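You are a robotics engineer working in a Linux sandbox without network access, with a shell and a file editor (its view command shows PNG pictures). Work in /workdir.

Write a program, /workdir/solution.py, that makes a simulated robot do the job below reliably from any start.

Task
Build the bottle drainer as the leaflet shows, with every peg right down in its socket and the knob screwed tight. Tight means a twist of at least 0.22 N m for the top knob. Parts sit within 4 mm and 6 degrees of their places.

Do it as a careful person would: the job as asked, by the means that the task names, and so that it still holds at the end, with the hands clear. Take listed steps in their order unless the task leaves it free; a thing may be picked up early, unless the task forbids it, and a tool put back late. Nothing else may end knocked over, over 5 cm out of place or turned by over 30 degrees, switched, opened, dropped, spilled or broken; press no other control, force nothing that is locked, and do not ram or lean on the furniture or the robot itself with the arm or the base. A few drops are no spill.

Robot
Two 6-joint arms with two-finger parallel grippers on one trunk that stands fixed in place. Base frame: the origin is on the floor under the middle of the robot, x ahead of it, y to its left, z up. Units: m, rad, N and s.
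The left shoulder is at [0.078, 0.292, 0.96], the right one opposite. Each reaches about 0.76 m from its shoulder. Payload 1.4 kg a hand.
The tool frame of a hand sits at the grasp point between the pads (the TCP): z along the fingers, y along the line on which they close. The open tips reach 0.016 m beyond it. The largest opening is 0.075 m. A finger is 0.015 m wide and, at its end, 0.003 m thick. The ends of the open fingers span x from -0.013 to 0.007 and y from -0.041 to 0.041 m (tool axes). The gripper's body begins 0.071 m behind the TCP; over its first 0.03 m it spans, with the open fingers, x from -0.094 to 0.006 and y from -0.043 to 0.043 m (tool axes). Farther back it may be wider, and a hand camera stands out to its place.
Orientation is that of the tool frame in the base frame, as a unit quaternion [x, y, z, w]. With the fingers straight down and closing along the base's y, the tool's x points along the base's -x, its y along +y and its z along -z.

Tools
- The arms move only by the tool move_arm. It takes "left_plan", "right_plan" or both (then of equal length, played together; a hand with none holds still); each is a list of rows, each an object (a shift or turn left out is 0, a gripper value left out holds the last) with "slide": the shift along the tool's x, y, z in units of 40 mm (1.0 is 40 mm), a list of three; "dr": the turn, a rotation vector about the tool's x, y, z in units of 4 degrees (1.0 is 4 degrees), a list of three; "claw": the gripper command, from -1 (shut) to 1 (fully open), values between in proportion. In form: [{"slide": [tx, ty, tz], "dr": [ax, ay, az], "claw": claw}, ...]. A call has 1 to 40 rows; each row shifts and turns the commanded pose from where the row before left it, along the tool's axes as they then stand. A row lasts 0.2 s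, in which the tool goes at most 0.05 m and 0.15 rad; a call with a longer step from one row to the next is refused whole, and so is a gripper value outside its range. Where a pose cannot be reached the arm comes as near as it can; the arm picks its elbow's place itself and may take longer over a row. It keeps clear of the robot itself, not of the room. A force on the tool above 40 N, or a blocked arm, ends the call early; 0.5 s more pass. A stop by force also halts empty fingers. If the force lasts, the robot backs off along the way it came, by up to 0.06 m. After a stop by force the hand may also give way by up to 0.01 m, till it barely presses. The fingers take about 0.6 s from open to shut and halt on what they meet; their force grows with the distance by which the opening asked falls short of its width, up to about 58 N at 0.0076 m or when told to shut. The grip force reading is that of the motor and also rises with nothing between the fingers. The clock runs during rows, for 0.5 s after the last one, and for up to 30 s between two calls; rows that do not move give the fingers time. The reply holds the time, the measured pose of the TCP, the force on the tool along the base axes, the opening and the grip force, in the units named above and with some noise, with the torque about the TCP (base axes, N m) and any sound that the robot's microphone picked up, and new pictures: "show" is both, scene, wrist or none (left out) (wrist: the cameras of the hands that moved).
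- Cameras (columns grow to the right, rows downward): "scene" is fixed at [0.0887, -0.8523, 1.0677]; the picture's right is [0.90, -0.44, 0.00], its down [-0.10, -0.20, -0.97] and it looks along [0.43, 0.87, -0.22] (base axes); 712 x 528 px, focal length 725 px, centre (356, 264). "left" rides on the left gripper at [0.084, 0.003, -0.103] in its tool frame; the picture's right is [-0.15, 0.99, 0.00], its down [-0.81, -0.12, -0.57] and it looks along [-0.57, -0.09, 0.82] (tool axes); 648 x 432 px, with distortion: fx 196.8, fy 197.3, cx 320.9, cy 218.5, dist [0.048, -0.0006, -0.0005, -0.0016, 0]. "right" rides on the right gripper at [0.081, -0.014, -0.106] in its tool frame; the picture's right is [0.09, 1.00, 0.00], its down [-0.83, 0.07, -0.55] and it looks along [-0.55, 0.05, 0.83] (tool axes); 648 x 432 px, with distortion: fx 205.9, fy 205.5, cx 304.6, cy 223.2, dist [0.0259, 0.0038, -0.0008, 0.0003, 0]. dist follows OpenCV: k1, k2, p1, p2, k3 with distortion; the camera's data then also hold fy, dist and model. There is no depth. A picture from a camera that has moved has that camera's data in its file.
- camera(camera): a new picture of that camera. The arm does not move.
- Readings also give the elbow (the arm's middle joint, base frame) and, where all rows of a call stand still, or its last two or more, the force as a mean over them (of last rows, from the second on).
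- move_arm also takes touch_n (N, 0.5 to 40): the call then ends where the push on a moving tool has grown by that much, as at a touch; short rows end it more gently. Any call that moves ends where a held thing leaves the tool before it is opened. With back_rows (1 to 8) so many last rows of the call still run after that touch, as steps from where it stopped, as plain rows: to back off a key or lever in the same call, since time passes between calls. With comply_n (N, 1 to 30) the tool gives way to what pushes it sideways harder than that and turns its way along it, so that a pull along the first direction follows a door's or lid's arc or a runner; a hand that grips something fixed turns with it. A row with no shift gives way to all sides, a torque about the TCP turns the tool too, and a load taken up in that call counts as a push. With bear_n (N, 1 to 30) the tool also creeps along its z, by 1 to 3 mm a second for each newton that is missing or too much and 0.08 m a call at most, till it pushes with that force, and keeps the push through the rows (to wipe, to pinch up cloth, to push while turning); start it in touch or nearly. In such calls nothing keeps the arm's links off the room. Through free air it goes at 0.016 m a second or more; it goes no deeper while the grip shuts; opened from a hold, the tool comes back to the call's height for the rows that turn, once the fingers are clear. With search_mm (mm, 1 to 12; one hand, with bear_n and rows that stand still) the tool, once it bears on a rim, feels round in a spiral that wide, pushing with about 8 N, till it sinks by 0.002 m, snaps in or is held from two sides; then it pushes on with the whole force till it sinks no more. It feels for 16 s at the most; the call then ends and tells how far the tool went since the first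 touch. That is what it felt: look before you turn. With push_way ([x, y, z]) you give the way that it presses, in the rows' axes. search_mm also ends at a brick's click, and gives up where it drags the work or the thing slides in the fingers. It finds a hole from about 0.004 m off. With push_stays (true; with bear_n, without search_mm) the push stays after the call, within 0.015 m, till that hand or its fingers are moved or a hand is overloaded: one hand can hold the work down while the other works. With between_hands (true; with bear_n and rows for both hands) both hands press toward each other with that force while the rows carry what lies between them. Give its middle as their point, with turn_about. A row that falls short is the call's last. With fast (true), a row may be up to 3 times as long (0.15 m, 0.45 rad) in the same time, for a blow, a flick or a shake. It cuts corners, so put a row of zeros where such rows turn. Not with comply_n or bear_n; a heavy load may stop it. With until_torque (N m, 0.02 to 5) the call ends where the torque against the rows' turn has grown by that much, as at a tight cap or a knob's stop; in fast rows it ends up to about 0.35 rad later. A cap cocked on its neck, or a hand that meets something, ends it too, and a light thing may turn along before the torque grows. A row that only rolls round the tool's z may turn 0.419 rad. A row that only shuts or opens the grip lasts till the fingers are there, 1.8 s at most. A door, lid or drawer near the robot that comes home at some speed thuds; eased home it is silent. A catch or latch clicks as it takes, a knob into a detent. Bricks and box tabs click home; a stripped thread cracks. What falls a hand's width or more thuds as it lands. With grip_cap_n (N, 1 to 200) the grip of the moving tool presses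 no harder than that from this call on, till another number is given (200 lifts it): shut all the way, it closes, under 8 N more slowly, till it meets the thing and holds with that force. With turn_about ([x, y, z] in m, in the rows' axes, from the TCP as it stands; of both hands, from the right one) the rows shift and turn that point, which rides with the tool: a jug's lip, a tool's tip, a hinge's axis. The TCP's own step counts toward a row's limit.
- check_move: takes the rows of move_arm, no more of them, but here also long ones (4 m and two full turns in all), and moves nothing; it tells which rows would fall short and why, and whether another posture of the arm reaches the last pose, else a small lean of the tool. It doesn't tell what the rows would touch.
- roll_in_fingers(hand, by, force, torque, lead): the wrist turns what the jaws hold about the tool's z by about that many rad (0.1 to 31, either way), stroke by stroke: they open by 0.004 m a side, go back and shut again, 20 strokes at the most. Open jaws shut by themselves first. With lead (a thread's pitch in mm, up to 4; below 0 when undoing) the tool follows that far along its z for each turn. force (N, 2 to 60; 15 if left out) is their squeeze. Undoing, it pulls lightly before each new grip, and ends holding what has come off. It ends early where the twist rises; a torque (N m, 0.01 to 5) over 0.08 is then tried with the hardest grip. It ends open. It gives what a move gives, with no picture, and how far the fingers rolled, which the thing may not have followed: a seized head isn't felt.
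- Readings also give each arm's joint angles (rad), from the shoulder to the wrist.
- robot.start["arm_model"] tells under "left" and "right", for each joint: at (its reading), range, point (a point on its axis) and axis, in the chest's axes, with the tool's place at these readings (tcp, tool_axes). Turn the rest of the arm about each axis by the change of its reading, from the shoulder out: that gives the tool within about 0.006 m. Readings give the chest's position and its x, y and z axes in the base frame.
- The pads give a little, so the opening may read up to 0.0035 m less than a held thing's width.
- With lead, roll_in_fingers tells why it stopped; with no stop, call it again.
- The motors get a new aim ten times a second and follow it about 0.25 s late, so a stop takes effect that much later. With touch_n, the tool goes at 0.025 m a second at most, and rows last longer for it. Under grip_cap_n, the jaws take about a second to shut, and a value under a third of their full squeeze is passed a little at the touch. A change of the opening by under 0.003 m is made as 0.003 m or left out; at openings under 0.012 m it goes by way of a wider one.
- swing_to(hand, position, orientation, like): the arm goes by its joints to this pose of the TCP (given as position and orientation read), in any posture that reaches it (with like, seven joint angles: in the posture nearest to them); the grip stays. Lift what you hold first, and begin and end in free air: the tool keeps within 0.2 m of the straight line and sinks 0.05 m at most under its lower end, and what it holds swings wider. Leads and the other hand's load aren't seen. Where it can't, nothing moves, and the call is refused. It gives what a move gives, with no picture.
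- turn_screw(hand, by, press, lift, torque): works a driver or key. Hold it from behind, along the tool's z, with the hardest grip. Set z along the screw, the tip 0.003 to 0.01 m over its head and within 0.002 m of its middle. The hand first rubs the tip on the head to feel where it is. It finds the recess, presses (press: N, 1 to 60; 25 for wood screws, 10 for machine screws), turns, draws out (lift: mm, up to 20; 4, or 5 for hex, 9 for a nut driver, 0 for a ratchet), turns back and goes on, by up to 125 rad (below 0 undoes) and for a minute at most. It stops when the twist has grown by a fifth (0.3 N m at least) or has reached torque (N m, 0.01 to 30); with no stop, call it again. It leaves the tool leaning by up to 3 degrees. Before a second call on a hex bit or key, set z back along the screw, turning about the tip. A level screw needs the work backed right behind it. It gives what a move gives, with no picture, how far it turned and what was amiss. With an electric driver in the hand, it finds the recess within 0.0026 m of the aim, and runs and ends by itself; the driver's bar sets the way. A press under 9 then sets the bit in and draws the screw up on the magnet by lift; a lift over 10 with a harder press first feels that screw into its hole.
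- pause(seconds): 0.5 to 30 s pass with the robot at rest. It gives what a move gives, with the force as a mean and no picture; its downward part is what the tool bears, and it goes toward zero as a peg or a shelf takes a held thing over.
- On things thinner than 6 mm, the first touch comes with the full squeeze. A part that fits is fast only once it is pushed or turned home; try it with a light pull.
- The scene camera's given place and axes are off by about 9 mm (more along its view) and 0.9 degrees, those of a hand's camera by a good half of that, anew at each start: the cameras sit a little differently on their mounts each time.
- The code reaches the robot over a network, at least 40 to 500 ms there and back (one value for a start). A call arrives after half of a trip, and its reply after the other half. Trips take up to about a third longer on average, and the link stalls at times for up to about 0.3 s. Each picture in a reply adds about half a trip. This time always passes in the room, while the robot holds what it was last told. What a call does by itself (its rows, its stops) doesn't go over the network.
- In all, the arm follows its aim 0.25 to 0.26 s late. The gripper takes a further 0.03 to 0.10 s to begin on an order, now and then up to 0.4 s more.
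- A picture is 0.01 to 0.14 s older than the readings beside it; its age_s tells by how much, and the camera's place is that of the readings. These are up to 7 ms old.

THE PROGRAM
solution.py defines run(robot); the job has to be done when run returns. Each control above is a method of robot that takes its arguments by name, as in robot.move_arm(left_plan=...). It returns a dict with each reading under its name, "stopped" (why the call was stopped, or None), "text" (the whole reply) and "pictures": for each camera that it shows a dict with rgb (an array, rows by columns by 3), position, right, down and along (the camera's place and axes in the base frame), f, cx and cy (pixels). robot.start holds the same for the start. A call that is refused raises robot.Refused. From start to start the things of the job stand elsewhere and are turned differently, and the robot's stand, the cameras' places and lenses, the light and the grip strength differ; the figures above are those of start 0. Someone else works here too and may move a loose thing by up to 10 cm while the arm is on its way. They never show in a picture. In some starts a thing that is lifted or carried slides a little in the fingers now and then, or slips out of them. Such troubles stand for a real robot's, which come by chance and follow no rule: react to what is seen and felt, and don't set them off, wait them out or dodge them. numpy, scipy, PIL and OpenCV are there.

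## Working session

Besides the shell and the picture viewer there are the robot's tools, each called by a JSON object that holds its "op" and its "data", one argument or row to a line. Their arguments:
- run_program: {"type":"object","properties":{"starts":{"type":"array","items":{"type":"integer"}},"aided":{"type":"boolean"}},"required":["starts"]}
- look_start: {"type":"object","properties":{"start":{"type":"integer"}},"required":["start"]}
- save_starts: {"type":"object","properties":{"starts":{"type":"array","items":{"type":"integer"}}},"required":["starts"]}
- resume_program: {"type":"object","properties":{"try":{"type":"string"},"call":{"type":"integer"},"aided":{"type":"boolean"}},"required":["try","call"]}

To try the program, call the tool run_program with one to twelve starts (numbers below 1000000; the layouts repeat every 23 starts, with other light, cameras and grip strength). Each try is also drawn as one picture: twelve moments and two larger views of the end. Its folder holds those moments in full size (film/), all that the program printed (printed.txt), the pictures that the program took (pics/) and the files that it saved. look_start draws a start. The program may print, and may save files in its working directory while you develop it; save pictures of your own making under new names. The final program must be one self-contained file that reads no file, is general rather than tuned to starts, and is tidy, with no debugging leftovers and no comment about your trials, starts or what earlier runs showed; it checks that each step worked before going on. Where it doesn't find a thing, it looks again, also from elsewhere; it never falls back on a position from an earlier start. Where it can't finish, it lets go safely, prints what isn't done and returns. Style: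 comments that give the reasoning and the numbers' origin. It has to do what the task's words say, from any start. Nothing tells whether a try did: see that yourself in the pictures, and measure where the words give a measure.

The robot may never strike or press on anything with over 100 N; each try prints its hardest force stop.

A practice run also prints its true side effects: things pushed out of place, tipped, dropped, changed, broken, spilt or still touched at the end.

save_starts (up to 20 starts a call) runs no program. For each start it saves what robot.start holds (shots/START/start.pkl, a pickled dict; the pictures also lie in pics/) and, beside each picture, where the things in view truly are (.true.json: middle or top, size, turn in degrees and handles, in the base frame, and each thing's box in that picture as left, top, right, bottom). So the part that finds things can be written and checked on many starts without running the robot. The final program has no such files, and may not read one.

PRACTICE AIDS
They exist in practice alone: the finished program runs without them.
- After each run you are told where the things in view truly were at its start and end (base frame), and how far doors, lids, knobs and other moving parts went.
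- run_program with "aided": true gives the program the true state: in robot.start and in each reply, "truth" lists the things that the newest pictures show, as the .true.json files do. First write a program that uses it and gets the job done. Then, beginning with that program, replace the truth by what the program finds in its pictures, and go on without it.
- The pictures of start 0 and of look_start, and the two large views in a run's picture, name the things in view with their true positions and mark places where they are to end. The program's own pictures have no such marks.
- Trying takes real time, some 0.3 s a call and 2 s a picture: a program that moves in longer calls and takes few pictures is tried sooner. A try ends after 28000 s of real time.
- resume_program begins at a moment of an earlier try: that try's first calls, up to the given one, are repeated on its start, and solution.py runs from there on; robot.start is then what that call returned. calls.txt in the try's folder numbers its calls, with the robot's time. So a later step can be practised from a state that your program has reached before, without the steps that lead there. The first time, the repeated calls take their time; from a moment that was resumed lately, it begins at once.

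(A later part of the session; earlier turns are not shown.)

{"op": "run_program", "data": {
  "starts": [0,1,6,7,8,10,16,18],
  "aided": true
}}

```text
start 0: the program ran to its end; ended at 1201 s after 414 calls; force stops 1, the hardest at 88 N; side effects: none; picture: runs/021_start0/film.png
truly, at the start (base frame, m): drip dish middle [0.528, 0.068, 0.821], turned 103.0 degrees; green hub middle [0.663, 0.302, 0.745], turned 139.0 degrees; red hub middle [0.385, -0.205, 0.745], turned -156.0 degrees; drainer peg middle [0.457, 0.347, 0.781], turned 25.0 degrees; drainer peg middle [0.505, 0.364, 0.781], turned 122.0 degrees; drainer peg middle [0.472, 0.304, 0.781], turned -92.0 degrees; drainer peg middle [0.521, 0.321, 0.781], turned 155.0 degrees; drainer peg middle [0.488, 0.26, 0.781], turned -114.0 degrees; drainer peg middle [0.536, 0.277, 0.781], turned 56.0 degrees; drainer peg middle [0.503, -0.199, 0.781], turned 107.0 degrees; drainer peg middle [0.553, -0.21, 0.781], turned 155.0 degrees; drainer peg middle [0.494, -0.244, 0.781], turned -107.0 degrees; drainer peg middle [0.544, -0.255, 0.781], turned 65.0 degrees; drainer peg middle [0.484, -0.289, 0.781], turned 137.0 degrees; drainer peg middle [0.534, -0.3, 0.781], turned 88.0 degrees; wooden spacer middle [0.733, -0.239, 0.745], turned 170.0 degrees
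truly, at the end (base frame, m): drip dish middle [0.526, 0.07, 0.821], turned 98.0 degrees; green hub middle [0.526, 0.07, 0.776], turned 45.0 degrees; red hub middle [0.385, -0.205, 0.745], turned -156.0 degrees; drainer peg middle [0.569, 0.112, 0.806], turned 12.0 degrees; drainer peg middle [0.468, 0.086, 0.807], turned 85.0 degrees; drainer peg middle [0.471, 0.304, 0.781], turned -92.0 degrees; drainer peg middle [0.483, 0.027, 0.807], turned 111.0 degrees; drainer peg middle [0.486, 0.26, 0.781], turned -114.0 degrees; drainer peg middle [0.51, 0.128, 0.807], turned 48.0 degrees; drainer peg middle [0.503, -0.199, 0.781], turned 107.0 degrees; drainer peg middle [0.553, -0.21, 0.781], turned 155.0 degrees; drainer peg middle [0.493, -0.244, 0.781], turned -107.0 degrees; drainer peg middle [0.543, -0.255, 0.781], turned 65.0 degrees; drainer peg middle [0.541, 0.012, 0.807], turned 169.0 degrees; drainer peg middle [0.533, -0.3, 0.781], turned 88.0 degrees; wooden spacer middle [0.733, -0.239, 0.745], turned 170.0 degrees
Trying to fit peg 5 in the green hub: the left arm stopped short (stopped in row 2 (left hand): the force on the tool passed its limit at 88 N (the readings are from after the stop); the commanded pose is now the measured one).
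Trying to fit peg 6 in the green hub: no hand can bring the peg to its seat.
Trying to fit peg 6 in the green hub: no hand can bring the peg to its seat.
Trying to fit peg 6 in the green hub: no hand can bring the peg to its seat.
Trying to fit peg 6 in the green hub: no hand can bring the peg to its seat.
Trying to fit peg 6 in the green hub: no hand can bring the peg to its seat.
Trying to fit peg 6 in the green hub: no hand can bring the peg to its seat.
Not done: fit peg 6 in the green hub; fit the spacer; fit the red hub; fit the knob; screw the knob tight; fit peg 1 in the red hub; fit peg 2 in the red hub; fit peg 3 in the red hub; fit peg 4 in the red hub; fit peg 5 in the red hub; fit peg 6 in the red hub

start 1: the program ran to its end; ended at 1398 s after 579 calls; force stops 0; side effects: none; picture: runs/021_start1/film.png
truly, at the start (base frame, m): drip dish middle [0.518, -0.08, 0.823], turned -175.0 degrees; green hub middle [0.738, -0.171, 0.747], turned 77.0 degrees; red hub middle [0.708, 0.171, 0.747], turned 151.0 degrees; drainer peg middle [0.5, 0.217, 0.783], turned 154.0 degrees; drainer peg middle [0.551, 0.21, 0.783], turned -76.0 degrees; drainer peg middle [0.493, 0.172, 0.783], turned 173.0 degrees; drainer peg middle [0.544, 0.164, 0.783], turned 94.0 degrees; drainer peg middle [0.486, 0.126, 0.783], turned -8.0 degrees; drainer peg middle [0.537, 0.118, 0.783], turned 92.0 degrees; drainer peg middle [0.505, -0.33, 0.783], turned 147.0 degrees; drainer peg middle [0.554, -0.346, 0.783], turned -144.0 degrees; drainer peg middle [0.491, -0.374, 0.783], turned 162.0 degrees; drainer peg middle [0.54, -0.39, 0.783], turned -81.0 degrees; drainer peg middle [0.477, -0.419, 0.783], turned 17.0 degrees; drainer peg middle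 [0.526, -0.434, 0.783], turned -61.0 degrees; wooden spacer middle [0.695, 0.285, 0.747], turned -108.0 degrees
truly, at the end (base frame, m): drip dish middle [0.473, -0.093, 0.823], turned -5.0 degrees; green hub middle [0.473, -0.093, 0.778], turned -126.0 degrees; red hub middle [0.473, -0.093, 0.891], turned -2.0 degrees; drainer peg middle [0.437, -0.142, 0.809], turned -28.0 degrees; drainer peg middle [0.527, -0.063, 0.922], turned 149.0 degrees; drainer peg middle [0.419, -0.122, 0.921], turned 140.0 degrees; drainer peg middle [0.526, -0.125, 0.921], turned -10.0 degrees; drainer peg middle [0.421, -0.06, 0.921], turned -144.0 degrees; drainer peg middle [0.472, -0.154, 0.922], turned 70.0 degrees; drainer peg middle [0.482, -0.047, 0.735], turned -128.0 degrees; drainer peg middle [0.498, -0.149, 0.809], turned 107.0 degrees; drainer peg middle [0.509, -0.045, 0.809], turned -24.0 degrees; drainer peg middle [0.475, -0.032, 0.922], turned -145.0 degrees; drainer peg middle [0.554, -0.115, 0.749], turned 16.0 degrees; drainer peg middle [0.448, -0.038, 0.809], turned 135.0 degrees; wooden spacer middle [0.473, -0.093, 0.834], turned 40.0 degrees
Trying to fit peg 6 in the green hub: the peg does not go in.
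Trying to fit the knob: the knob is not where it was.
The drainer is built.

start 6: the program ran to its end; ended at 595 s after 227 calls; force stops 0; side effects: bt peg7 is still touched; picture: runs/021_start6/film.png
truly, at the start (base frame, m): drip dish middle [0.501, -0.002, 0.827], turned -105.0 degrees; green hub middle [0.644, 0.202, 0.753], turned 130.0 degrees; red hub middle [0.729, -0.055, 0.753], turned -105.0 degrees; drainer peg middle [0.485, 0.291, 0.788], turned -56.0 degrees; drainer peg middle [0.534, 0.282, 0.788], turned 149.0 degrees; drainer peg middle [0.477, 0.247, 0.788], turned -60.0 degrees; drainer peg middle [0.526, 0.238, 0.788], turned -161.0 degrees; drainer peg middle [0.469, 0.202, 0.788], turned 90.0 degrees; drainer peg middle [0.518, 0.193, 0.788], turned 33.0 degrees; drainer peg middle [0.393, -0.199, 0.788], turned -133.0 degrees; drainer peg middle [0.443, -0.202, 0.788], turned -86.0 degrees; drainer peg middle [0.391, -0.244, 0.788], turned -96.0 degrees; drainer peg middle [0.441, -0.247, 0.788], turned -107.0 degrees; drainer peg middle [0.389, -0.289, 0.788], turned -7.0 degrees; drainer peg middle [0.439, -0.292, 0.788], turned 137.0 degrees; wooden spacer middle [0.398, 0.219, 0.753], turned 15.0 degrees
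truly, at the end (base frame, m): drip dish middle [0.498, 0.02, 0.827], turned -114.0 degrees; green hub middle [0.498, 0.02, 0.783], turned 63.0 degrees; red hub middle [0.729, -0.055, 0.753], turned -105.0 degrees; drainer peg middle [0.524, 0.073, 0.813], turned -54.0 degrees; drainer peg middle [0.532, 0.282, 0.788], turned 149.0 degrees; drainer peg middle [0.439, 0.017, 0.813], turned -117.0 degrees; drainer peg middle [0.523, 0.238, 0.788], turned -161.0 degrees; drainer peg middle [0.466, 0.069, 0.813], turned 55.0 degrees; drainer peg middle [0.515, 0.194, 0.788], turned 33.0 degrees; drainer peg middle [0.247, 0.451, 1.002], turned -36.0 degrees; drainer peg middle [0.443, -0.201, 0.788], turned -87.0 degrees; drainer peg middle [0.39, -0.242, 0.788], turned -96.0 degrees; drainer peg middle [0.44, -0.246, 0.788], turned -108.0 degrees; drainer peg middle [0.531, -0.029, 0.813], turned 8.0 degrees; drainer peg middle [0.47, -0.033, 0.813], turned 136.0 degrees; wooden spacer middle [0.398, 0.219, 0.753], turned 15.0 degrees
Trying to fit peg 1 in the green hub: the peg does not go in.
Trying to fit peg 6 in the green hub: the peg can't be fitted as it sits in the fingers.
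Trying to fit peg 6 in the green hub: the peg can't be fitted as it sits in the fingers.
Trying to fit peg 6 in the green hub: the peg can't be fitted as it sits in the fingers.
Trying to fit peg 6 in the green hub: the peg can't be fitted as it sits in the fingers.
Trying to fit peg 6 in the green hub: the peg can't be fitted as it sits in the fingers.
Trying to fit peg 6 in the green hub: the peg can't be fitted as it sits in the fingers.
Not done: fit peg 6 in the green hub; fit the spacer; fit the red hub; fit the knob; screw the knob tight; fit peg 1 in the red hub; fit peg 2 in the red hub; fit peg 3 in the red hub; fit peg 4 in the red hub; fit peg 5 in the red hub; fit peg 6 in the red hub

start 7: the program ran to its end; ended at 838 s after 378 calls; force stops 0; side effects: bt peg9 is still touched; picture: runs/021_start7/film.png
truly, at the start (base frame, m): drip dish middle [0.7, -0.118, 0.818], turned 80.0 degrees; green hub middle [0.694, 0.306, 0.741], turned 167.0 degrees; red hub middle [0.498, -0.428, 0.741], turned 151.0 degrees; drainer peg middle [0.551, 0.234, 0.777], turned -106.0 degrees; drainer peg middle [0.603, 0.232, 0.777], turned 52.0 degrees; drainer peg middle [0.549, 0.188, 0.777], turned -101.0 degrees; drainer peg middle [0.601, 0.186, 0.777], turned -156.0 degrees; drainer peg middle [0.548, 0.142, 0.777], turned 148.0 degrees; drainer peg middle [0.599, 0.14, 0.777], turned -108.0 degrees; drainer peg middle [0.44, -0.202, 0.777], turned -120.0 degrees; drainer peg middle [0.488, -0.183, 0.777], turned 126.0 degrees; drainer peg middle [0.458, -0.246, 0.777], turned -109.0 degrees; drainer peg middle [0.506, -0.226, 0.777], turned -104.0 degrees; drainer peg middle [0.475, -0.289, 0.777], turned -58.0 degrees; drainer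 peg middle [0.523, -0.27, 0.777], turned 42.0 degrees; wooden spacer middle [0.472, 0.056, 0.741], turned -64.0 degrees
truly, at the end (base frame, m): drip dish middle [0.572, -0.058, 0.818], turned 45.0 degrees; green hub middle [0.572, -0.058, 0.772], turned 112.0 degrees; red hub middle [0.498, -0.428, 0.741], turned 151.0 degrees; drainer peg middle [0.549, -0.002, 0.803], turned -129.0 degrees; drainer peg middle [0.601, 0.232, 0.777], turned 52.0 degrees; drainer peg middle [0.512, -0.05, 0.803], turned -131.0 degrees; drainer peg middle [0.599, 0.186, 0.777], turned -157.0 degrees; drainer peg middle [0.613, -0.001, 0.818], turned 123.0 degrees; drainer peg middle [0.597, 0.14, 0.777], turned -109.0 degrees; drainer peg middle [0.611, -0.122, 0.818], turned -115.0 degrees; drainer peg middle [0.534, -0.106, 0.803], turned 100.0 degrees; drainer peg middle [0.251, -0.453, 1.004], turned -152.0 degrees; drainer peg middle [0.504, -0.227, 0.777], turned -103.0 degrees; drainer peg middle [0.474, -0.289, 0.777], turned -57.0 degrees; drainer peg middle [0.521, -0.27, 0.777], turned 43.0 degrees; wooden spacer middle [0.472, 0.056, 0.741], turned -64.0 degrees
Trying to fit peg 6 in the green hub: no hand can bring the peg to its seat.
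Trying to fit peg 6 in the green hub: no hand can bring the peg to its seat.
Trying to fit peg 6 in the green hub: the peg does not go in.
Trying to fit peg 6 in the green hub: the peg does not go in.
Trying to fit peg 6 in the green hub: the peg does not go in.
Trying to fit peg 6 in the green hub: the peg does not go in.
Not done: fit peg 6 in the green hub; fit the spacer; fit the red hub; fit the knob; screw the knob tight; fit peg 1 in the red hub; fit peg 2 in the red hub; fit peg 3 in the red hub; fit peg 4 in the red hub; fit peg 5 in the red hub; fit peg 6 in the red hub

start 8: the program ran to its end; ended at 305 s after 140 calls; force stops 0; side effects: bt peg11 on the floor; picture: runs/021_start8/film.png
truly, at the start (base frame, m): drip dish middle [0.498, -0.079, 0.819], turned 175.0 degrees; green hub middle [0.709, -0.099, 0.74], turned -176.0 degrees; red hub middle [0.715, 0.231, 0.74], turned -47.0 degrees; drainer peg middle [0.485, 0.218, 0.778], turned -60.0 degrees; drainer peg middle [0.536, 0.232, 0.778], turned 7.0 degrees; drainer peg middle [0.498, 0.172, 0.778], turned 140.0 degrees; drainer peg middle [0.549, 0.186, 0.778], turned -133.0 degrees; drainer peg middle [0.51, 0.126, 0.778], turned 114.0 degrees; drainer peg middle [0.561, 0.14, 0.778], turned -148.0 degrees; drainer peg middle [0.443, -0.362, 0.778], turned -44.0 degrees; drainer peg middle [0.489, -0.335, 0.778], turned -135.0 degrees; drainer peg middle [0.468, -0.403, 0.778], turned 32.0 degrees; drainer peg middle [0.513, -0.376, 0.778], turned 11.0 degrees; drainer peg middle [0.492, -0.445, 0.778], turned -171.0 degrees; drainer peg middle [0.538, -0.417, 0.778], turned -166.0 degrees; wooden spacer middle [0.703, -0.498, 0.74], turned 90.0 degrees
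truly, at the end (base frame, m): drip dish middle [0.479, -0.088, 0.819], turned 178.0 degrees; green hub middle [0.48, -0.088, 0.772], turned 178.0 degrees; red hub middle [0.715, 0.231, 0.74], turned -47.0 degrees; drainer peg middle [0.485, 0.218, 0.778], turned -60.0 degrees; drainer peg middle [0.536, 0.232, 0.778], turned 7.0 degrees; drainer peg middle [0.498, 0.172, 0.778], turned 140.0 degrees; drainer peg middle [0.549, 0.186, 0.778], turned -133.0 degrees; drainer peg middle [0.51, 0.126, 0.778], turned 114.0 degrees; drainer peg middle [0.561, 0.14, 0.778], turned -148.0 degrees; drainer peg middle [0.443, -0.362, 0.778], turned -45.0 degrees; drainer peg middle [0.489, -0.335, 0.778], turned -136.0 degrees; drainer peg middle [0.467, -0.403, 0.778], turned 32.0 degrees; drainer peg middle [0.513, -0.377, 0.778], turned 11.0 degrees; drainer peg middle [0.296, -0.718, -0.002], turned -70.0 degrees; drainer peg middle [0.537, -0.418, 0.778], turned -166.0 degrees; wooden spacer middle [0.703, -0.498, 0.74], turned 90.0 degrees
Trying to fit peg 1 in the green hub: the peg does not go in.
Trying to fit peg 2 in the green hub: there is no clear way for the arm.
Trying to fit peg 2 in the green hub: there is no clear way for the arm.
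Trying to fit peg 2 in the green hub: there is no clear way for the arm.
Trying to fit peg 2 in the green hub: there is no clear way for the arm.
Trying to fit peg 2 in the green hub: there is no clear way for the arm.
Trying to fit peg 2 in the green hub: there is no clear way for the arm.
Trying to clear the hands away: there is no clear way for the arm.
Trying to clear the hands away: there is no clear way for the arm.
Trying to clear the hands away: there is no clear way for the arm.
Trying to clear the hands away: there is no clear way for the arm.
Trying to clear the hands away: there is no clear way for the arm.
Trying to clear the hands away: there is no clear way for the arm.
Not done: fit peg 2 in the green hub; fit peg 3 in the green hub; fit peg 4 in the green hub; fit peg 5 in the green hub; fit peg 6 in the green hub; fit the spacer; fit the red hub; fit the knob; screw the knob tight; fit peg 1 in the red hub; fit peg 2 in the red hub; fit peg 3 in the red hub; fit peg 4 in the red hub; fit peg 5 in the red hub; fit peg 6 in the red hub

start 10: the program ran to its end; ended at 785 s after 347 calls; force stops 0; side effects: none; picture: runs/021_start10/film.png
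truly, at the start (base frame, m): drip dish middle [0.463, -0.101, 0.826], turned 106.0 degrees; green hub middle [0.66, 0.106, 0.748], turned 45.0 degrees; red hub middle [0.73, -0.125, 0.748], turned 87.0 degrees; drainer peg middle [0.516, 0.182, 0.785], turned -96.0 degrees; drainer peg middle [0.563, 0.158, 0.785], turned 30.0 degrees; drainer peg middle [0.494, 0.139, 0.785], turned 12.0 degrees; drainer peg middle [0.541, 0.115, 0.785], turned -84.0 degrees; drainer peg middle [0.473, 0.097, 0.785], turned -92.0 degrees; drainer peg middle [0.52, 0.073, 0.785], turned -110.0 degrees; drainer peg middle [0.455, -0.333, 0.785], turned -141.0 degrees; drainer peg middle [0.508, -0.333, 0.785], turned -73.0 degrees; drainer peg middle [0.455, -0.38, 0.785], turned 136.0 degrees; drainer peg middle [0.508, -0.38, 0.785], turned 19.0 degrees; drainer peg middle [0.454, -0.428, 0.785], turned 141.0 degrees; drainer peg middle [0.507, -0.428, 0.785], turned -129.0 degrees; wooden spacer middle [0.587, 0.218, 0.748], turned 131.0 degrees
truly, at the end (base frame, m): drip dish middle [0.458, -0.086, 0.826], turned 101.0 degrees; green hub middle [0.458, -0.086, 0.78], turned 35.0 degrees; red hub middle [0.459, -0.086, 0.896], turned 102.0 degrees; drainer peg middle [0.513, 0.181, 0.785], turned -96.0 degrees; drainer peg middle [0.408, -0.122, 0.812], turned -2.0 degrees; drainer peg middle [0.514, -0.113, 0.812], turned 3.0 degrees; drainer peg middle [0.453, -0.024, 0.812], turned -102.0 degrees; drainer peg middle [0.51, -0.05, 0.811], turned -118.0 degrees; drainer peg middle [0.38, -0.057, 0.75], turned 128.0 degrees; drainer peg middle [0.463, -0.148, 0.812], turned -145.0 degrees; drainer peg middle [0.507, -0.333, 0.785], turned -73.0 degrees; drainer peg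 middle [0.454, -0.38, 0.785], turned 137.0 degrees; drainer peg middle [0.507, -0.38, 0.785], turned 19.0 degrees; drainer peg middle [0.454, -0.428, 0.785], turned 141.0 degrees; drainer peg middle [0.507, -0.428, 0.785], turned -129.0 degrees; wooden spacer middle [0.458, -0.087, 0.838], turned 121.0 degrees
Trying to fit the knob: no hand can bring the knob to its seat.
Trying to fit the knob: no hand can bring the knob to its seat.
Trying to fit the knob: no hand can bring the knob to its seat.
Trying to fit the knob: no hand can bring the knob to its seat.
Trying to fit the knob: no hand can bring the knob to its seat.
Trying to fit the knob: no hand can bring the knob to its seat.
Not done: fit the knob; screw the knob tight; fit peg 1 in the red hub; fit peg 2 in the red hub; fit peg 3 in the red hub; fit peg 4 in the red hub; fit peg 5 in the red hub; fit peg 6 in the red hub

start 16: the program ran to its end; ended at 544 s after 224 calls; force stops 0; side effects: bt peg1 is still touched; picture: runs/021_start16/film.png
truly, at the start (base frame, m): drip dish middle [0.626, -0.054, 0.823], turned -66.0 degrees; green hub middle [0.65, -0.518, 0.75], turned -173.0 degrees; red hub middle [0.703, 0.227, 0.75], turned -142.0 degrees; drainer peg middle [0.378, 0.188, 0.785], turned -63.0 degrees; drainer peg middle [0.411, 0.224, 0.785], turned -28.0 degrees; drainer peg middle [0.411, 0.158, 0.785], turned 71.0 degrees; drainer peg middle [0.444, 0.194, 0.785], turned -10.0 degrees; drainer peg middle [0.443, 0.128, 0.785], turned -94.0 degrees; drainer peg middle [0.477, 0.164, 0.785], turned -27.0 degrees; drainer peg middle [0.404, -0.28, 0.785], turned 129.0 degrees; drainer peg middle [0.442, -0.249, 0.785], turned 98.0 degrees; drainer peg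 middle [0.431, -0.314, 0.785], turned 151.0 degrees; drainer peg middle [0.47, -0.284, 0.785], turned 79.0 degrees; drainer peg middle [0.459, -0.349, 0.785], turned -100.0 degrees; drainer peg middle [0.497, -0.318, 0.785], turned 153.0 degrees; wooden spacer middle [0.615, 0.375, 0.75], turned -18.0 degrees
truly, at the end (base frame, m): drip dish middle [0.621, -0.056, 0.823], turned -74.0 degrees; green hub middle [0.621, -0.056, 0.78], turned -128.0 degrees; red hub middle [0.703, 0.227, 0.75], turned -142.0 degrees; drainer peg middle [0.265, -0.464, 0.993], turned -150.0 degrees; drainer peg middle [0.408, 0.223, 0.785], turned -28.0 degrees; drainer peg middle [0.643, -0.11, 0.809], turned 31.0 degrees; drainer peg middle [0.441, 0.193, 0.785], turned -9.0 degrees; drainer peg middle [0.6, -0.002, 0.809], turned -93.0 degrees; drainer peg middle [0.474, 0.163, 0.785], turned -27.0 degrees; drainer peg middle [0.402, -0.279, 0.785], turned 128.0 degrees; drainer peg middle [0.662, 0.006, 0.824], turned 152.0 degrees; drainer peg middle [0.429, -0.313, 0.785], turned 150.0 degrees; drainer peg middle [0.468, -0.283, 0.785], turned 79.0 degrees; drainer peg middle [0.564, -0.047, 0.809], turned -45.0 degrees; drainer peg middle [0.584, -0.101, 0.809], turned -170.0 degrees; wooden spacer middle [0.615, 0.375, 0.75], turned -18.0 degrees
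Trying to fit peg 6 in the green hub: the way is beyond the right arm's reach.
Trying to fit peg 6 in the green hub: the peg can't be fitted as it sits in the fingers.
Trying to fit peg 6 in the green hub: the peg can't be fitted as it sits in the fingers.
Trying to fit peg 6 in the green hub: the peg can't be fitted as it sits in the fingers.
Trying to fit peg 6 in the green hub: the peg can't be fitted as it sits in the fingers.
Trying to fit peg 6 in the green hub: the peg can't be fitted as it sits in the fingers.
Not done: fit peg 6 in the green hub; fit the spacer; fit the red hub; fit the knob; screw the knob tight; fit peg 1 in the red hub; fit peg 2 in the red hub; fit peg 3 in the red hub; fit peg 4 in the red hub; fit peg 5 in the red hub; fit peg 6 in the red hub

start 18: the program ran to its end; ended at 1171 s after 538 calls; force stops 1, the hardest at 61 N; side effects: none; picture: runs/021_start18/film.png
truly, at the start (base frame, m): drip dish middle [0.543, -0.049, 0.817], turned -97.0 degrees; green hub middle [0.611, 0.169, 0.745], turned -11.0 degrees; red hub middle [0.753, -0.235, 0.745], turned 117.0 degrees; drainer peg middle [0.412, 0.195, 0.779], turned -10.0 degrees; drainer peg middle [0.46, 0.197, 0.779], turned -147.0 degrees; drainer peg middle [0.414, 0.151, 0.779], turned 75.0 degrees; drainer peg middle [0.462, 0.154, 0.779], turned -129.0 degrees; drainer peg middle [0.417, 0.108, 0.779], turned 157.0 degrees; drainer peg middle [0.465, 0.111, 0.779], turned -62.0 degrees; drainer peg middle [0.451, -0.197, 0.779], turned -170.0 degrees; drainer peg middle [0.494, -0.219, 0.779], turned -121.0 degrees; drainer peg middle [0.432, -0.236, 0.779], turned 80.0 degrees; drainer peg middle [0.474, -0.258, 0.779], turned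 172.0 degrees; drainer peg middle [0.412, -0.274, 0.779], turned -149.0 degrees; drainer peg middle [0.455, -0.296, 0.779], turned 88.0 degrees; wooden spacer middle [0.627, -0.407, 0.745], turned 102.0 degrees
truly, at the end (base frame, m): drip dish middle [0.479, -0.045, 0.817], turned -49.0 degrees; green hub middle [0.478, -0.045, 0.774], turned 8.0 degrees; red hub middle [0.478, -0.045, 0.88], turned -169.0 degrees; drainer peg middle [0.535, -0.038, 0.803], turned -6.0 degrees; drainer peg middle [0.532, -0.064, 0.908], turned 16.0 degrees; drainer peg middle [0.444, 0.0, 0.803], turned 179.0 degrees; drainer peg middle [0.5, 0.008, 0.803], turned -73.0 degrees; drainer peg middle [0.422, -0.052, 0.803], turned -117.0 degrees; drainer peg middle [0.457, -0.097, 0.803], turned -3.0 degrees; drainer peg middle [0.513, -0.09, 0.803], turned -161.0 degrees; drainer peg middle [0.521, -0.008, 0.909], turned 51.0 degrees; drainer peg middle [0.467, 0.01, 0.909], turned -145.0 degrees; drainer peg middle [0.436, -0.082, 0.909], turned 82.0 degrees; drainer peg middle [0.425, -0.027, 0.909], turned -147.0 degrees; drainer peg middle [0.489, -0.1, 0.909], turned 93.0 degrees; wooden spacer middle [0.479, -0.045, 0.827], turned -148.0 degrees
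Trying to fit peg 5 in the green hub: the right arm stopped short (stopped in row 3 (right hand): the force on the tool passed its limit at 61 N (the readings are from after the stop); the commanded pose is now the measured one).
Trying to fit the knob: the knob has not caught the thread.
Trying to fit the knob: the knob has not caught the thread.
The drainer is built.
```

```bash
cd /workdir && wc -l src/*.py && cat dev/v.sh && cat dev/ed.py && cat dev/dbg.py && cat dev/lib.py && cat dev/m.py
```

```text
   104 src/10_geom.py
   138 src/20_shape.py
   150 src/30_parts.py
   218 src/40_view.py
   145 src/50_kin.py
   216 src/55_bodies.py
   231 src/60_scene.py
   151 src/70_arm.py
   111 src/75_space.py
   115 src/80_job.py
   249 src/85_handle.py
   138 src/88_turn.py
   130 src/90_main.py
  2096 total
#!/bin/bash
# v.sh run fromP toP [extra exclude]
sed -n "/^P$2 /,/^P$3 /p" /workdir/runs/${1/_/_start}/dbg.txt | grep -v -E "cand|LAG|option|key |fingers 0${4:+|$4}" | sed 's/ z 0\..*//; s/  */ /g; s/\[ /[/g; s/\. / /g; s/ \]/]/g' | cut -c1-${W:-150}
import glob
def edit(n,*pairs):
    p=glob.glob(f'/workdir/src/{n}*.py')[0] if n[0].isdigit() else '/workdir/dev/'+n;s=open(p).read()
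    for a,b in zip(pairs[::2],pairs[1::2]):
        if isinstance(a,tuple):
            i=s.index(a[0]);j=s.index(a[1],i+1) if a[1] else len(s);s=s[:i]+b+s[j:]
        else:
            assert s.count(a)==1,(s.count(a),a);s=s.replace(a,b)
    open(p,'w').write(s)
# development only: printing and overlays
import pickle, time, sys, traceback, zlib, base64
np.set_printoptions(suppress=True, linewidth=200, precision=3)
DBG = dict(shots=0, level=0, n=0, calls=0, t=0, truth=[], file=None, save=True, states=True)
def log(level, *a):
    if DBG['file']: print(*a, file=DBG['file'], flush=True)
    if level <= DBG['level']: print(*a)
def overlay(scene, view, k=1.5, text=''):
    im = cv2.resize((255*(view.rgb/255.)**.8).astype(np.uint8), None, fx=k, fy=k, interpolation=cv2.INTER_CUBIC)
    if scene.known():
        o = Outline(view, scene.known(), scene.hiders(view))
        if len(o.px):
            tr = Fit.match(*view.edges_near(o.px, o.normal, o.dark, 2), np.zeros(len(o.px)), .9)[1]
            keep = np.diff(np.r_[0, np.cumsum(o.weight)//1]) > 0
            for p, t in zip(o.px[keep], tr[keep]):
                q = ((p+.5)*k-.5)*8
                cv2.circle(im, (int(q[0]), int(q[1])), 5, (0, 255, 255) if t > .35 else (255, 0, 255), -1, cv2.LINE_AA, 3)
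    im = np.ascontiguousarray(im[::-1, ::-1])
    cv2.putText(im, str(text), (5, 25), 0, 0.7, (255, 255, 0), 2)
    return im
class Pick(pickle.Pickler):
    def persistent_id(s, o):
        if isinstance(o, Spy): return 'robot'
        if isinstance(o, Shape):
            for k, v in [*SHAPES.items(), ('keyed', KEYED_DISH)]:
                if v is o: return 'shape:' + k
        if isinstance(o, type) and o.__module__ == Shape.__module__: return 'class:' + o.__name__
def dumps(o):
    import io; f = io.BytesIO(); Pick(f, 2).dump(o); return zlib.compress(f.getvalue(), 1)
def loads(b, robot=None):
    import io
    class Un(pickle.Unpickler):
        def persistent_load(s, i):
            if i == 'robot': return robot
            k, n = i.split(':')
            return globals()[n] if k == 'class' else {**SHAPES, 'keyed': KEYED_DISH}[n]
    return Un(io.BytesIO(zlib.decompress(b))).load()
def trace(crew, arm, view, T0):
    S = crew.scene; DBG['n'] += 1; E = inv(T0) @ arm.hand.pose()
    who = '<'.join(f.name for f in traceback.extract_stack()[-2:-6:-1] if f.name not in ('look', 'run', '<module>', '_run_code'))
    rep = ' '.join('%s%s %.2f/%d' % (t.name[:3], '!' * t.lost, S.support(view, t), S.tally(view, t)[1]) for t in S.things if t in view.report and (t.name != 'peg' or t.parent not in S.racks))
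    log(1, 'P%d c%d t%.0f' % (DBG['n'], DBG['calls'], DBG['t']), arm.name, who, (E[:3, 3]*1e3).round(1), rep, 'z %.4f s %.3f' % (S.table.height, S.table.scale))
    for t in S.things:
        if t.parent is arm.hand: log(1, '   in hand', (t.in_parent()[:3, 3]*1e3).round(1), t.in_parent()[:3, 2], 'x', (S.belief.x[t.at]*1e3).round(1), 'gap', arm.hand.gap)
    if DBG['save']:
        with open('views.pkl', 'ab') as f: pickle.dump(dict(n=DBG['n'], shot=view.shot, arm=arm.name, state=[(a.hand.motors, a.hand.drive, a.hand.gap) for a in crew.arms], T=view.camera.pose(), who=who), f)
        cv2.imwrite('o%03d.jpg' % DBG['n'], overlay(S, view, 1.5, '%d %s %s' % (DBG['n'], arm.name[0], who))[..., ::-1], [1, 85])
def keep(crew, name):
    if DBG['states']: open('s_%s_c%d.bin' % (name, DBG['calls']), 'wb').write(dumps(crew))
_view_init = View.__init__
def _init(s, picture, camera):
    _view_init(s, picture, camera); s.shot = DBG['shots']
View.__init__ = _init
class Spy:
    def __init__(s, robot):
        s.r = robot; s.start = robot.start; s.Refused = robot.Refused; DBG['file'] = open('dbg.txt', 'w'); DBG['truth'] = robot.start.get('truth', [])
        with open('calls.pkl', 'wb') as f: pickle.dump(('start', {**s.start, 'pictures': {c: {k: v for k, v in p.items() if k != 'rgb'} for c, p in (s.start.get('pictures') or {}).items()}}), f)
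    def __getattr__(s, n):
        def call(**kw):
            DBG['calls'] += 1
            r = getattr(s.r, n)(**kw); DBG['t'] = r.get('time', DBG['t'])
            if n != 'camera': DBG['last'] = r
            else: DBG['shots'] += 1
            with open('calls.pkl', 'ab') as f: pickle.dump((n, {**r, 'pictures': {c: {k: v for k, v in p.items() if k != 'rgb'} for c, p in (r.get('pictures') or {}).items()}}), f)
            if r.get('truth'): DBG['truth'] = r['truth']
            odd = [l for l in r['text'].split('\n') if l and not l.startswith(('time', 'left', 'right', 'chest'))]
            if odd and n != 'camera': log(1, '   >>', n, DBG['calls'], odd)
            return r
        return call
NAMES = {'drip dish': 'dish', 'wooden spacer': 'spacer', 'top knob': 'knob', 'drainer peg': 'peg', 'peg block': 'rack'}
def compare(crew, level=1):
    out = []
    for t in DBG['truth']:
        n = NAMES.get(t['name'], t['name']); c = [x for x in crew.scene.known() if x.name == n]
        if not c: continue
        mid = lambda x: apply(x.pose(), EZ * {'peg': .0575, 'dish': .1015, 'knob': .017, 'rack': .014}.get(n, .0275))
        x = min(c, key=lambda x: norm(mid(x) - t['centre']))
        if n == 'peg' and x.parent in crew.scene.racks and norm(mid(x) - t['centre']) < .012: continue
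        out.append('%s %s' % (n[:3], ((mid(x) - t['centre']) * 1e3).round(1)) + (' %.1f' % wrap(np.arctan2(*x.pose()[1::-1, 0]) / DEG - t.get('yaw', 0), 60) if n in ('dish', *MOUTHS) else ''))
    log(level, '   vs truth', '; '.join(out))
import glob,sys,pickle,json,time
for f in sorted(glob.glob('/workdir/src/[0-9]*.py')): exec(compile(open(f).read(),f,'exec'))
from ld import *
np.set_printoptions(suppress=True,linewidth=200,precision=3)
def truth(s):
    th={}
    for s2 in (s%23,s%23+23):
      for f in glob.glob(f'/workdir/shots/{s2}/pics/000_*.true.json'):
        for t in json.load(open(f))['things']: th.setdefault((t['name'],tuple(np.round(t['centre'][:2],3))),t)
      if len(th)>=16: break
    return list(th.values())
def layout(s):
    T=truth(s);d=[t for t in T if 'dish' in t['name']][0];sc=(d['size'][0]+d['size'][2])/.435;zt=d['foot_top_z'][0]
    L={}
    for t in T:
        n={'drip dish':'dish','wooden spacer':'spacer','top knob':'knob'}.get(t['name'],t['name'])
        if n in SHAPES: L[n]=pose(rot(EZ*t['yaw']*DEG),t['centre'][:2]+[zt])
    Q=np.array([t['centre'] for t in T if 'drainer peg' in t['name']])
    for sg in(1,-1):
        q=Q[Q[:,1]*sg>0][:,:2]
        u,s_,vt=np.linalg.svd(q-q.mean(0));L['rack%d'%sg]=pose(rot(EZ*np.arctan2(vt[1,1],vt[1,0])),[*q.mean(0),zt])
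    return L,sc,zt
exec(open('/workdir/dev/dbg.py').read())
def truth(s):
    th={}
    for f in glob.glob(f'/workdir/shots/{s}/pics/000_*.true.json'):
        for t in json.load(open(f))['things']: th[(t['name'],tuple(t['centre']))]=t
    return list(th.values())
def rundir(r): return glob.glob('/workdir/runs/'+r.replace('_','_start'))[0]
def state(r,name): return loads(open(sorted(glob.glob(rundir(r)+f'/s_{name}*.bin'))[0],'rb').read())
def picture(r,n):
    f=sorted(glob.glob(rundir(r)+'/pics/*.png'),key=lambda f:int(f.split('/')[-1].split('_')[0]))[n+2];p=json.load(open(f[:-3]+'json'));p['rgb']=cv2.imread(f)[:,:,::-1];return p

def records(r,name):
    f=open(rundir(r)+'/'+name+'.pkl','rb');L=[]
    try:
        while 1: L.append(pickle.load(f))
    except EOFError: return L
# m.py run n n n ... [c] : montage of overlays (c: centre crop)
import sys,cv2,numpy as np,glob
run=glob.glob('/workdir/runs/'+sys.argv[1].replace('_','_start'))[0]
a=sys.argv[2:];crop='c' in a;ns=[]
for x in a:
    if '-' in x: ns+=range(int(x.split('-')[0]),int(x.split('-')[1])+1)
    elif x!='c': ns.append(int(x))
ims=[cv2.imread(f'{run}/o{n:03d}.jpg') for n in ns];ims=[i for i in ims if i is not None]
if crop: ims=[np.vstack([i[:32,:480],i[180:648,246:726]]) for i in ims];n=min(4,len(ims))
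elif len(ims)>2: ims=[cv2.resize(i,(648,432),interpolation=cv2.INTER_AREA) for i in ims];n=3 if len(ims)!=4 else 2
else: n=len(ims)
while len(ims)%n: ims.append(ims[0]*0)
cv2.imwrite('/workdir/dev/a.jpg',np.vstack([np.hstack(ims[i:i+n]) for i in range(0,len(ims),n)]))
```

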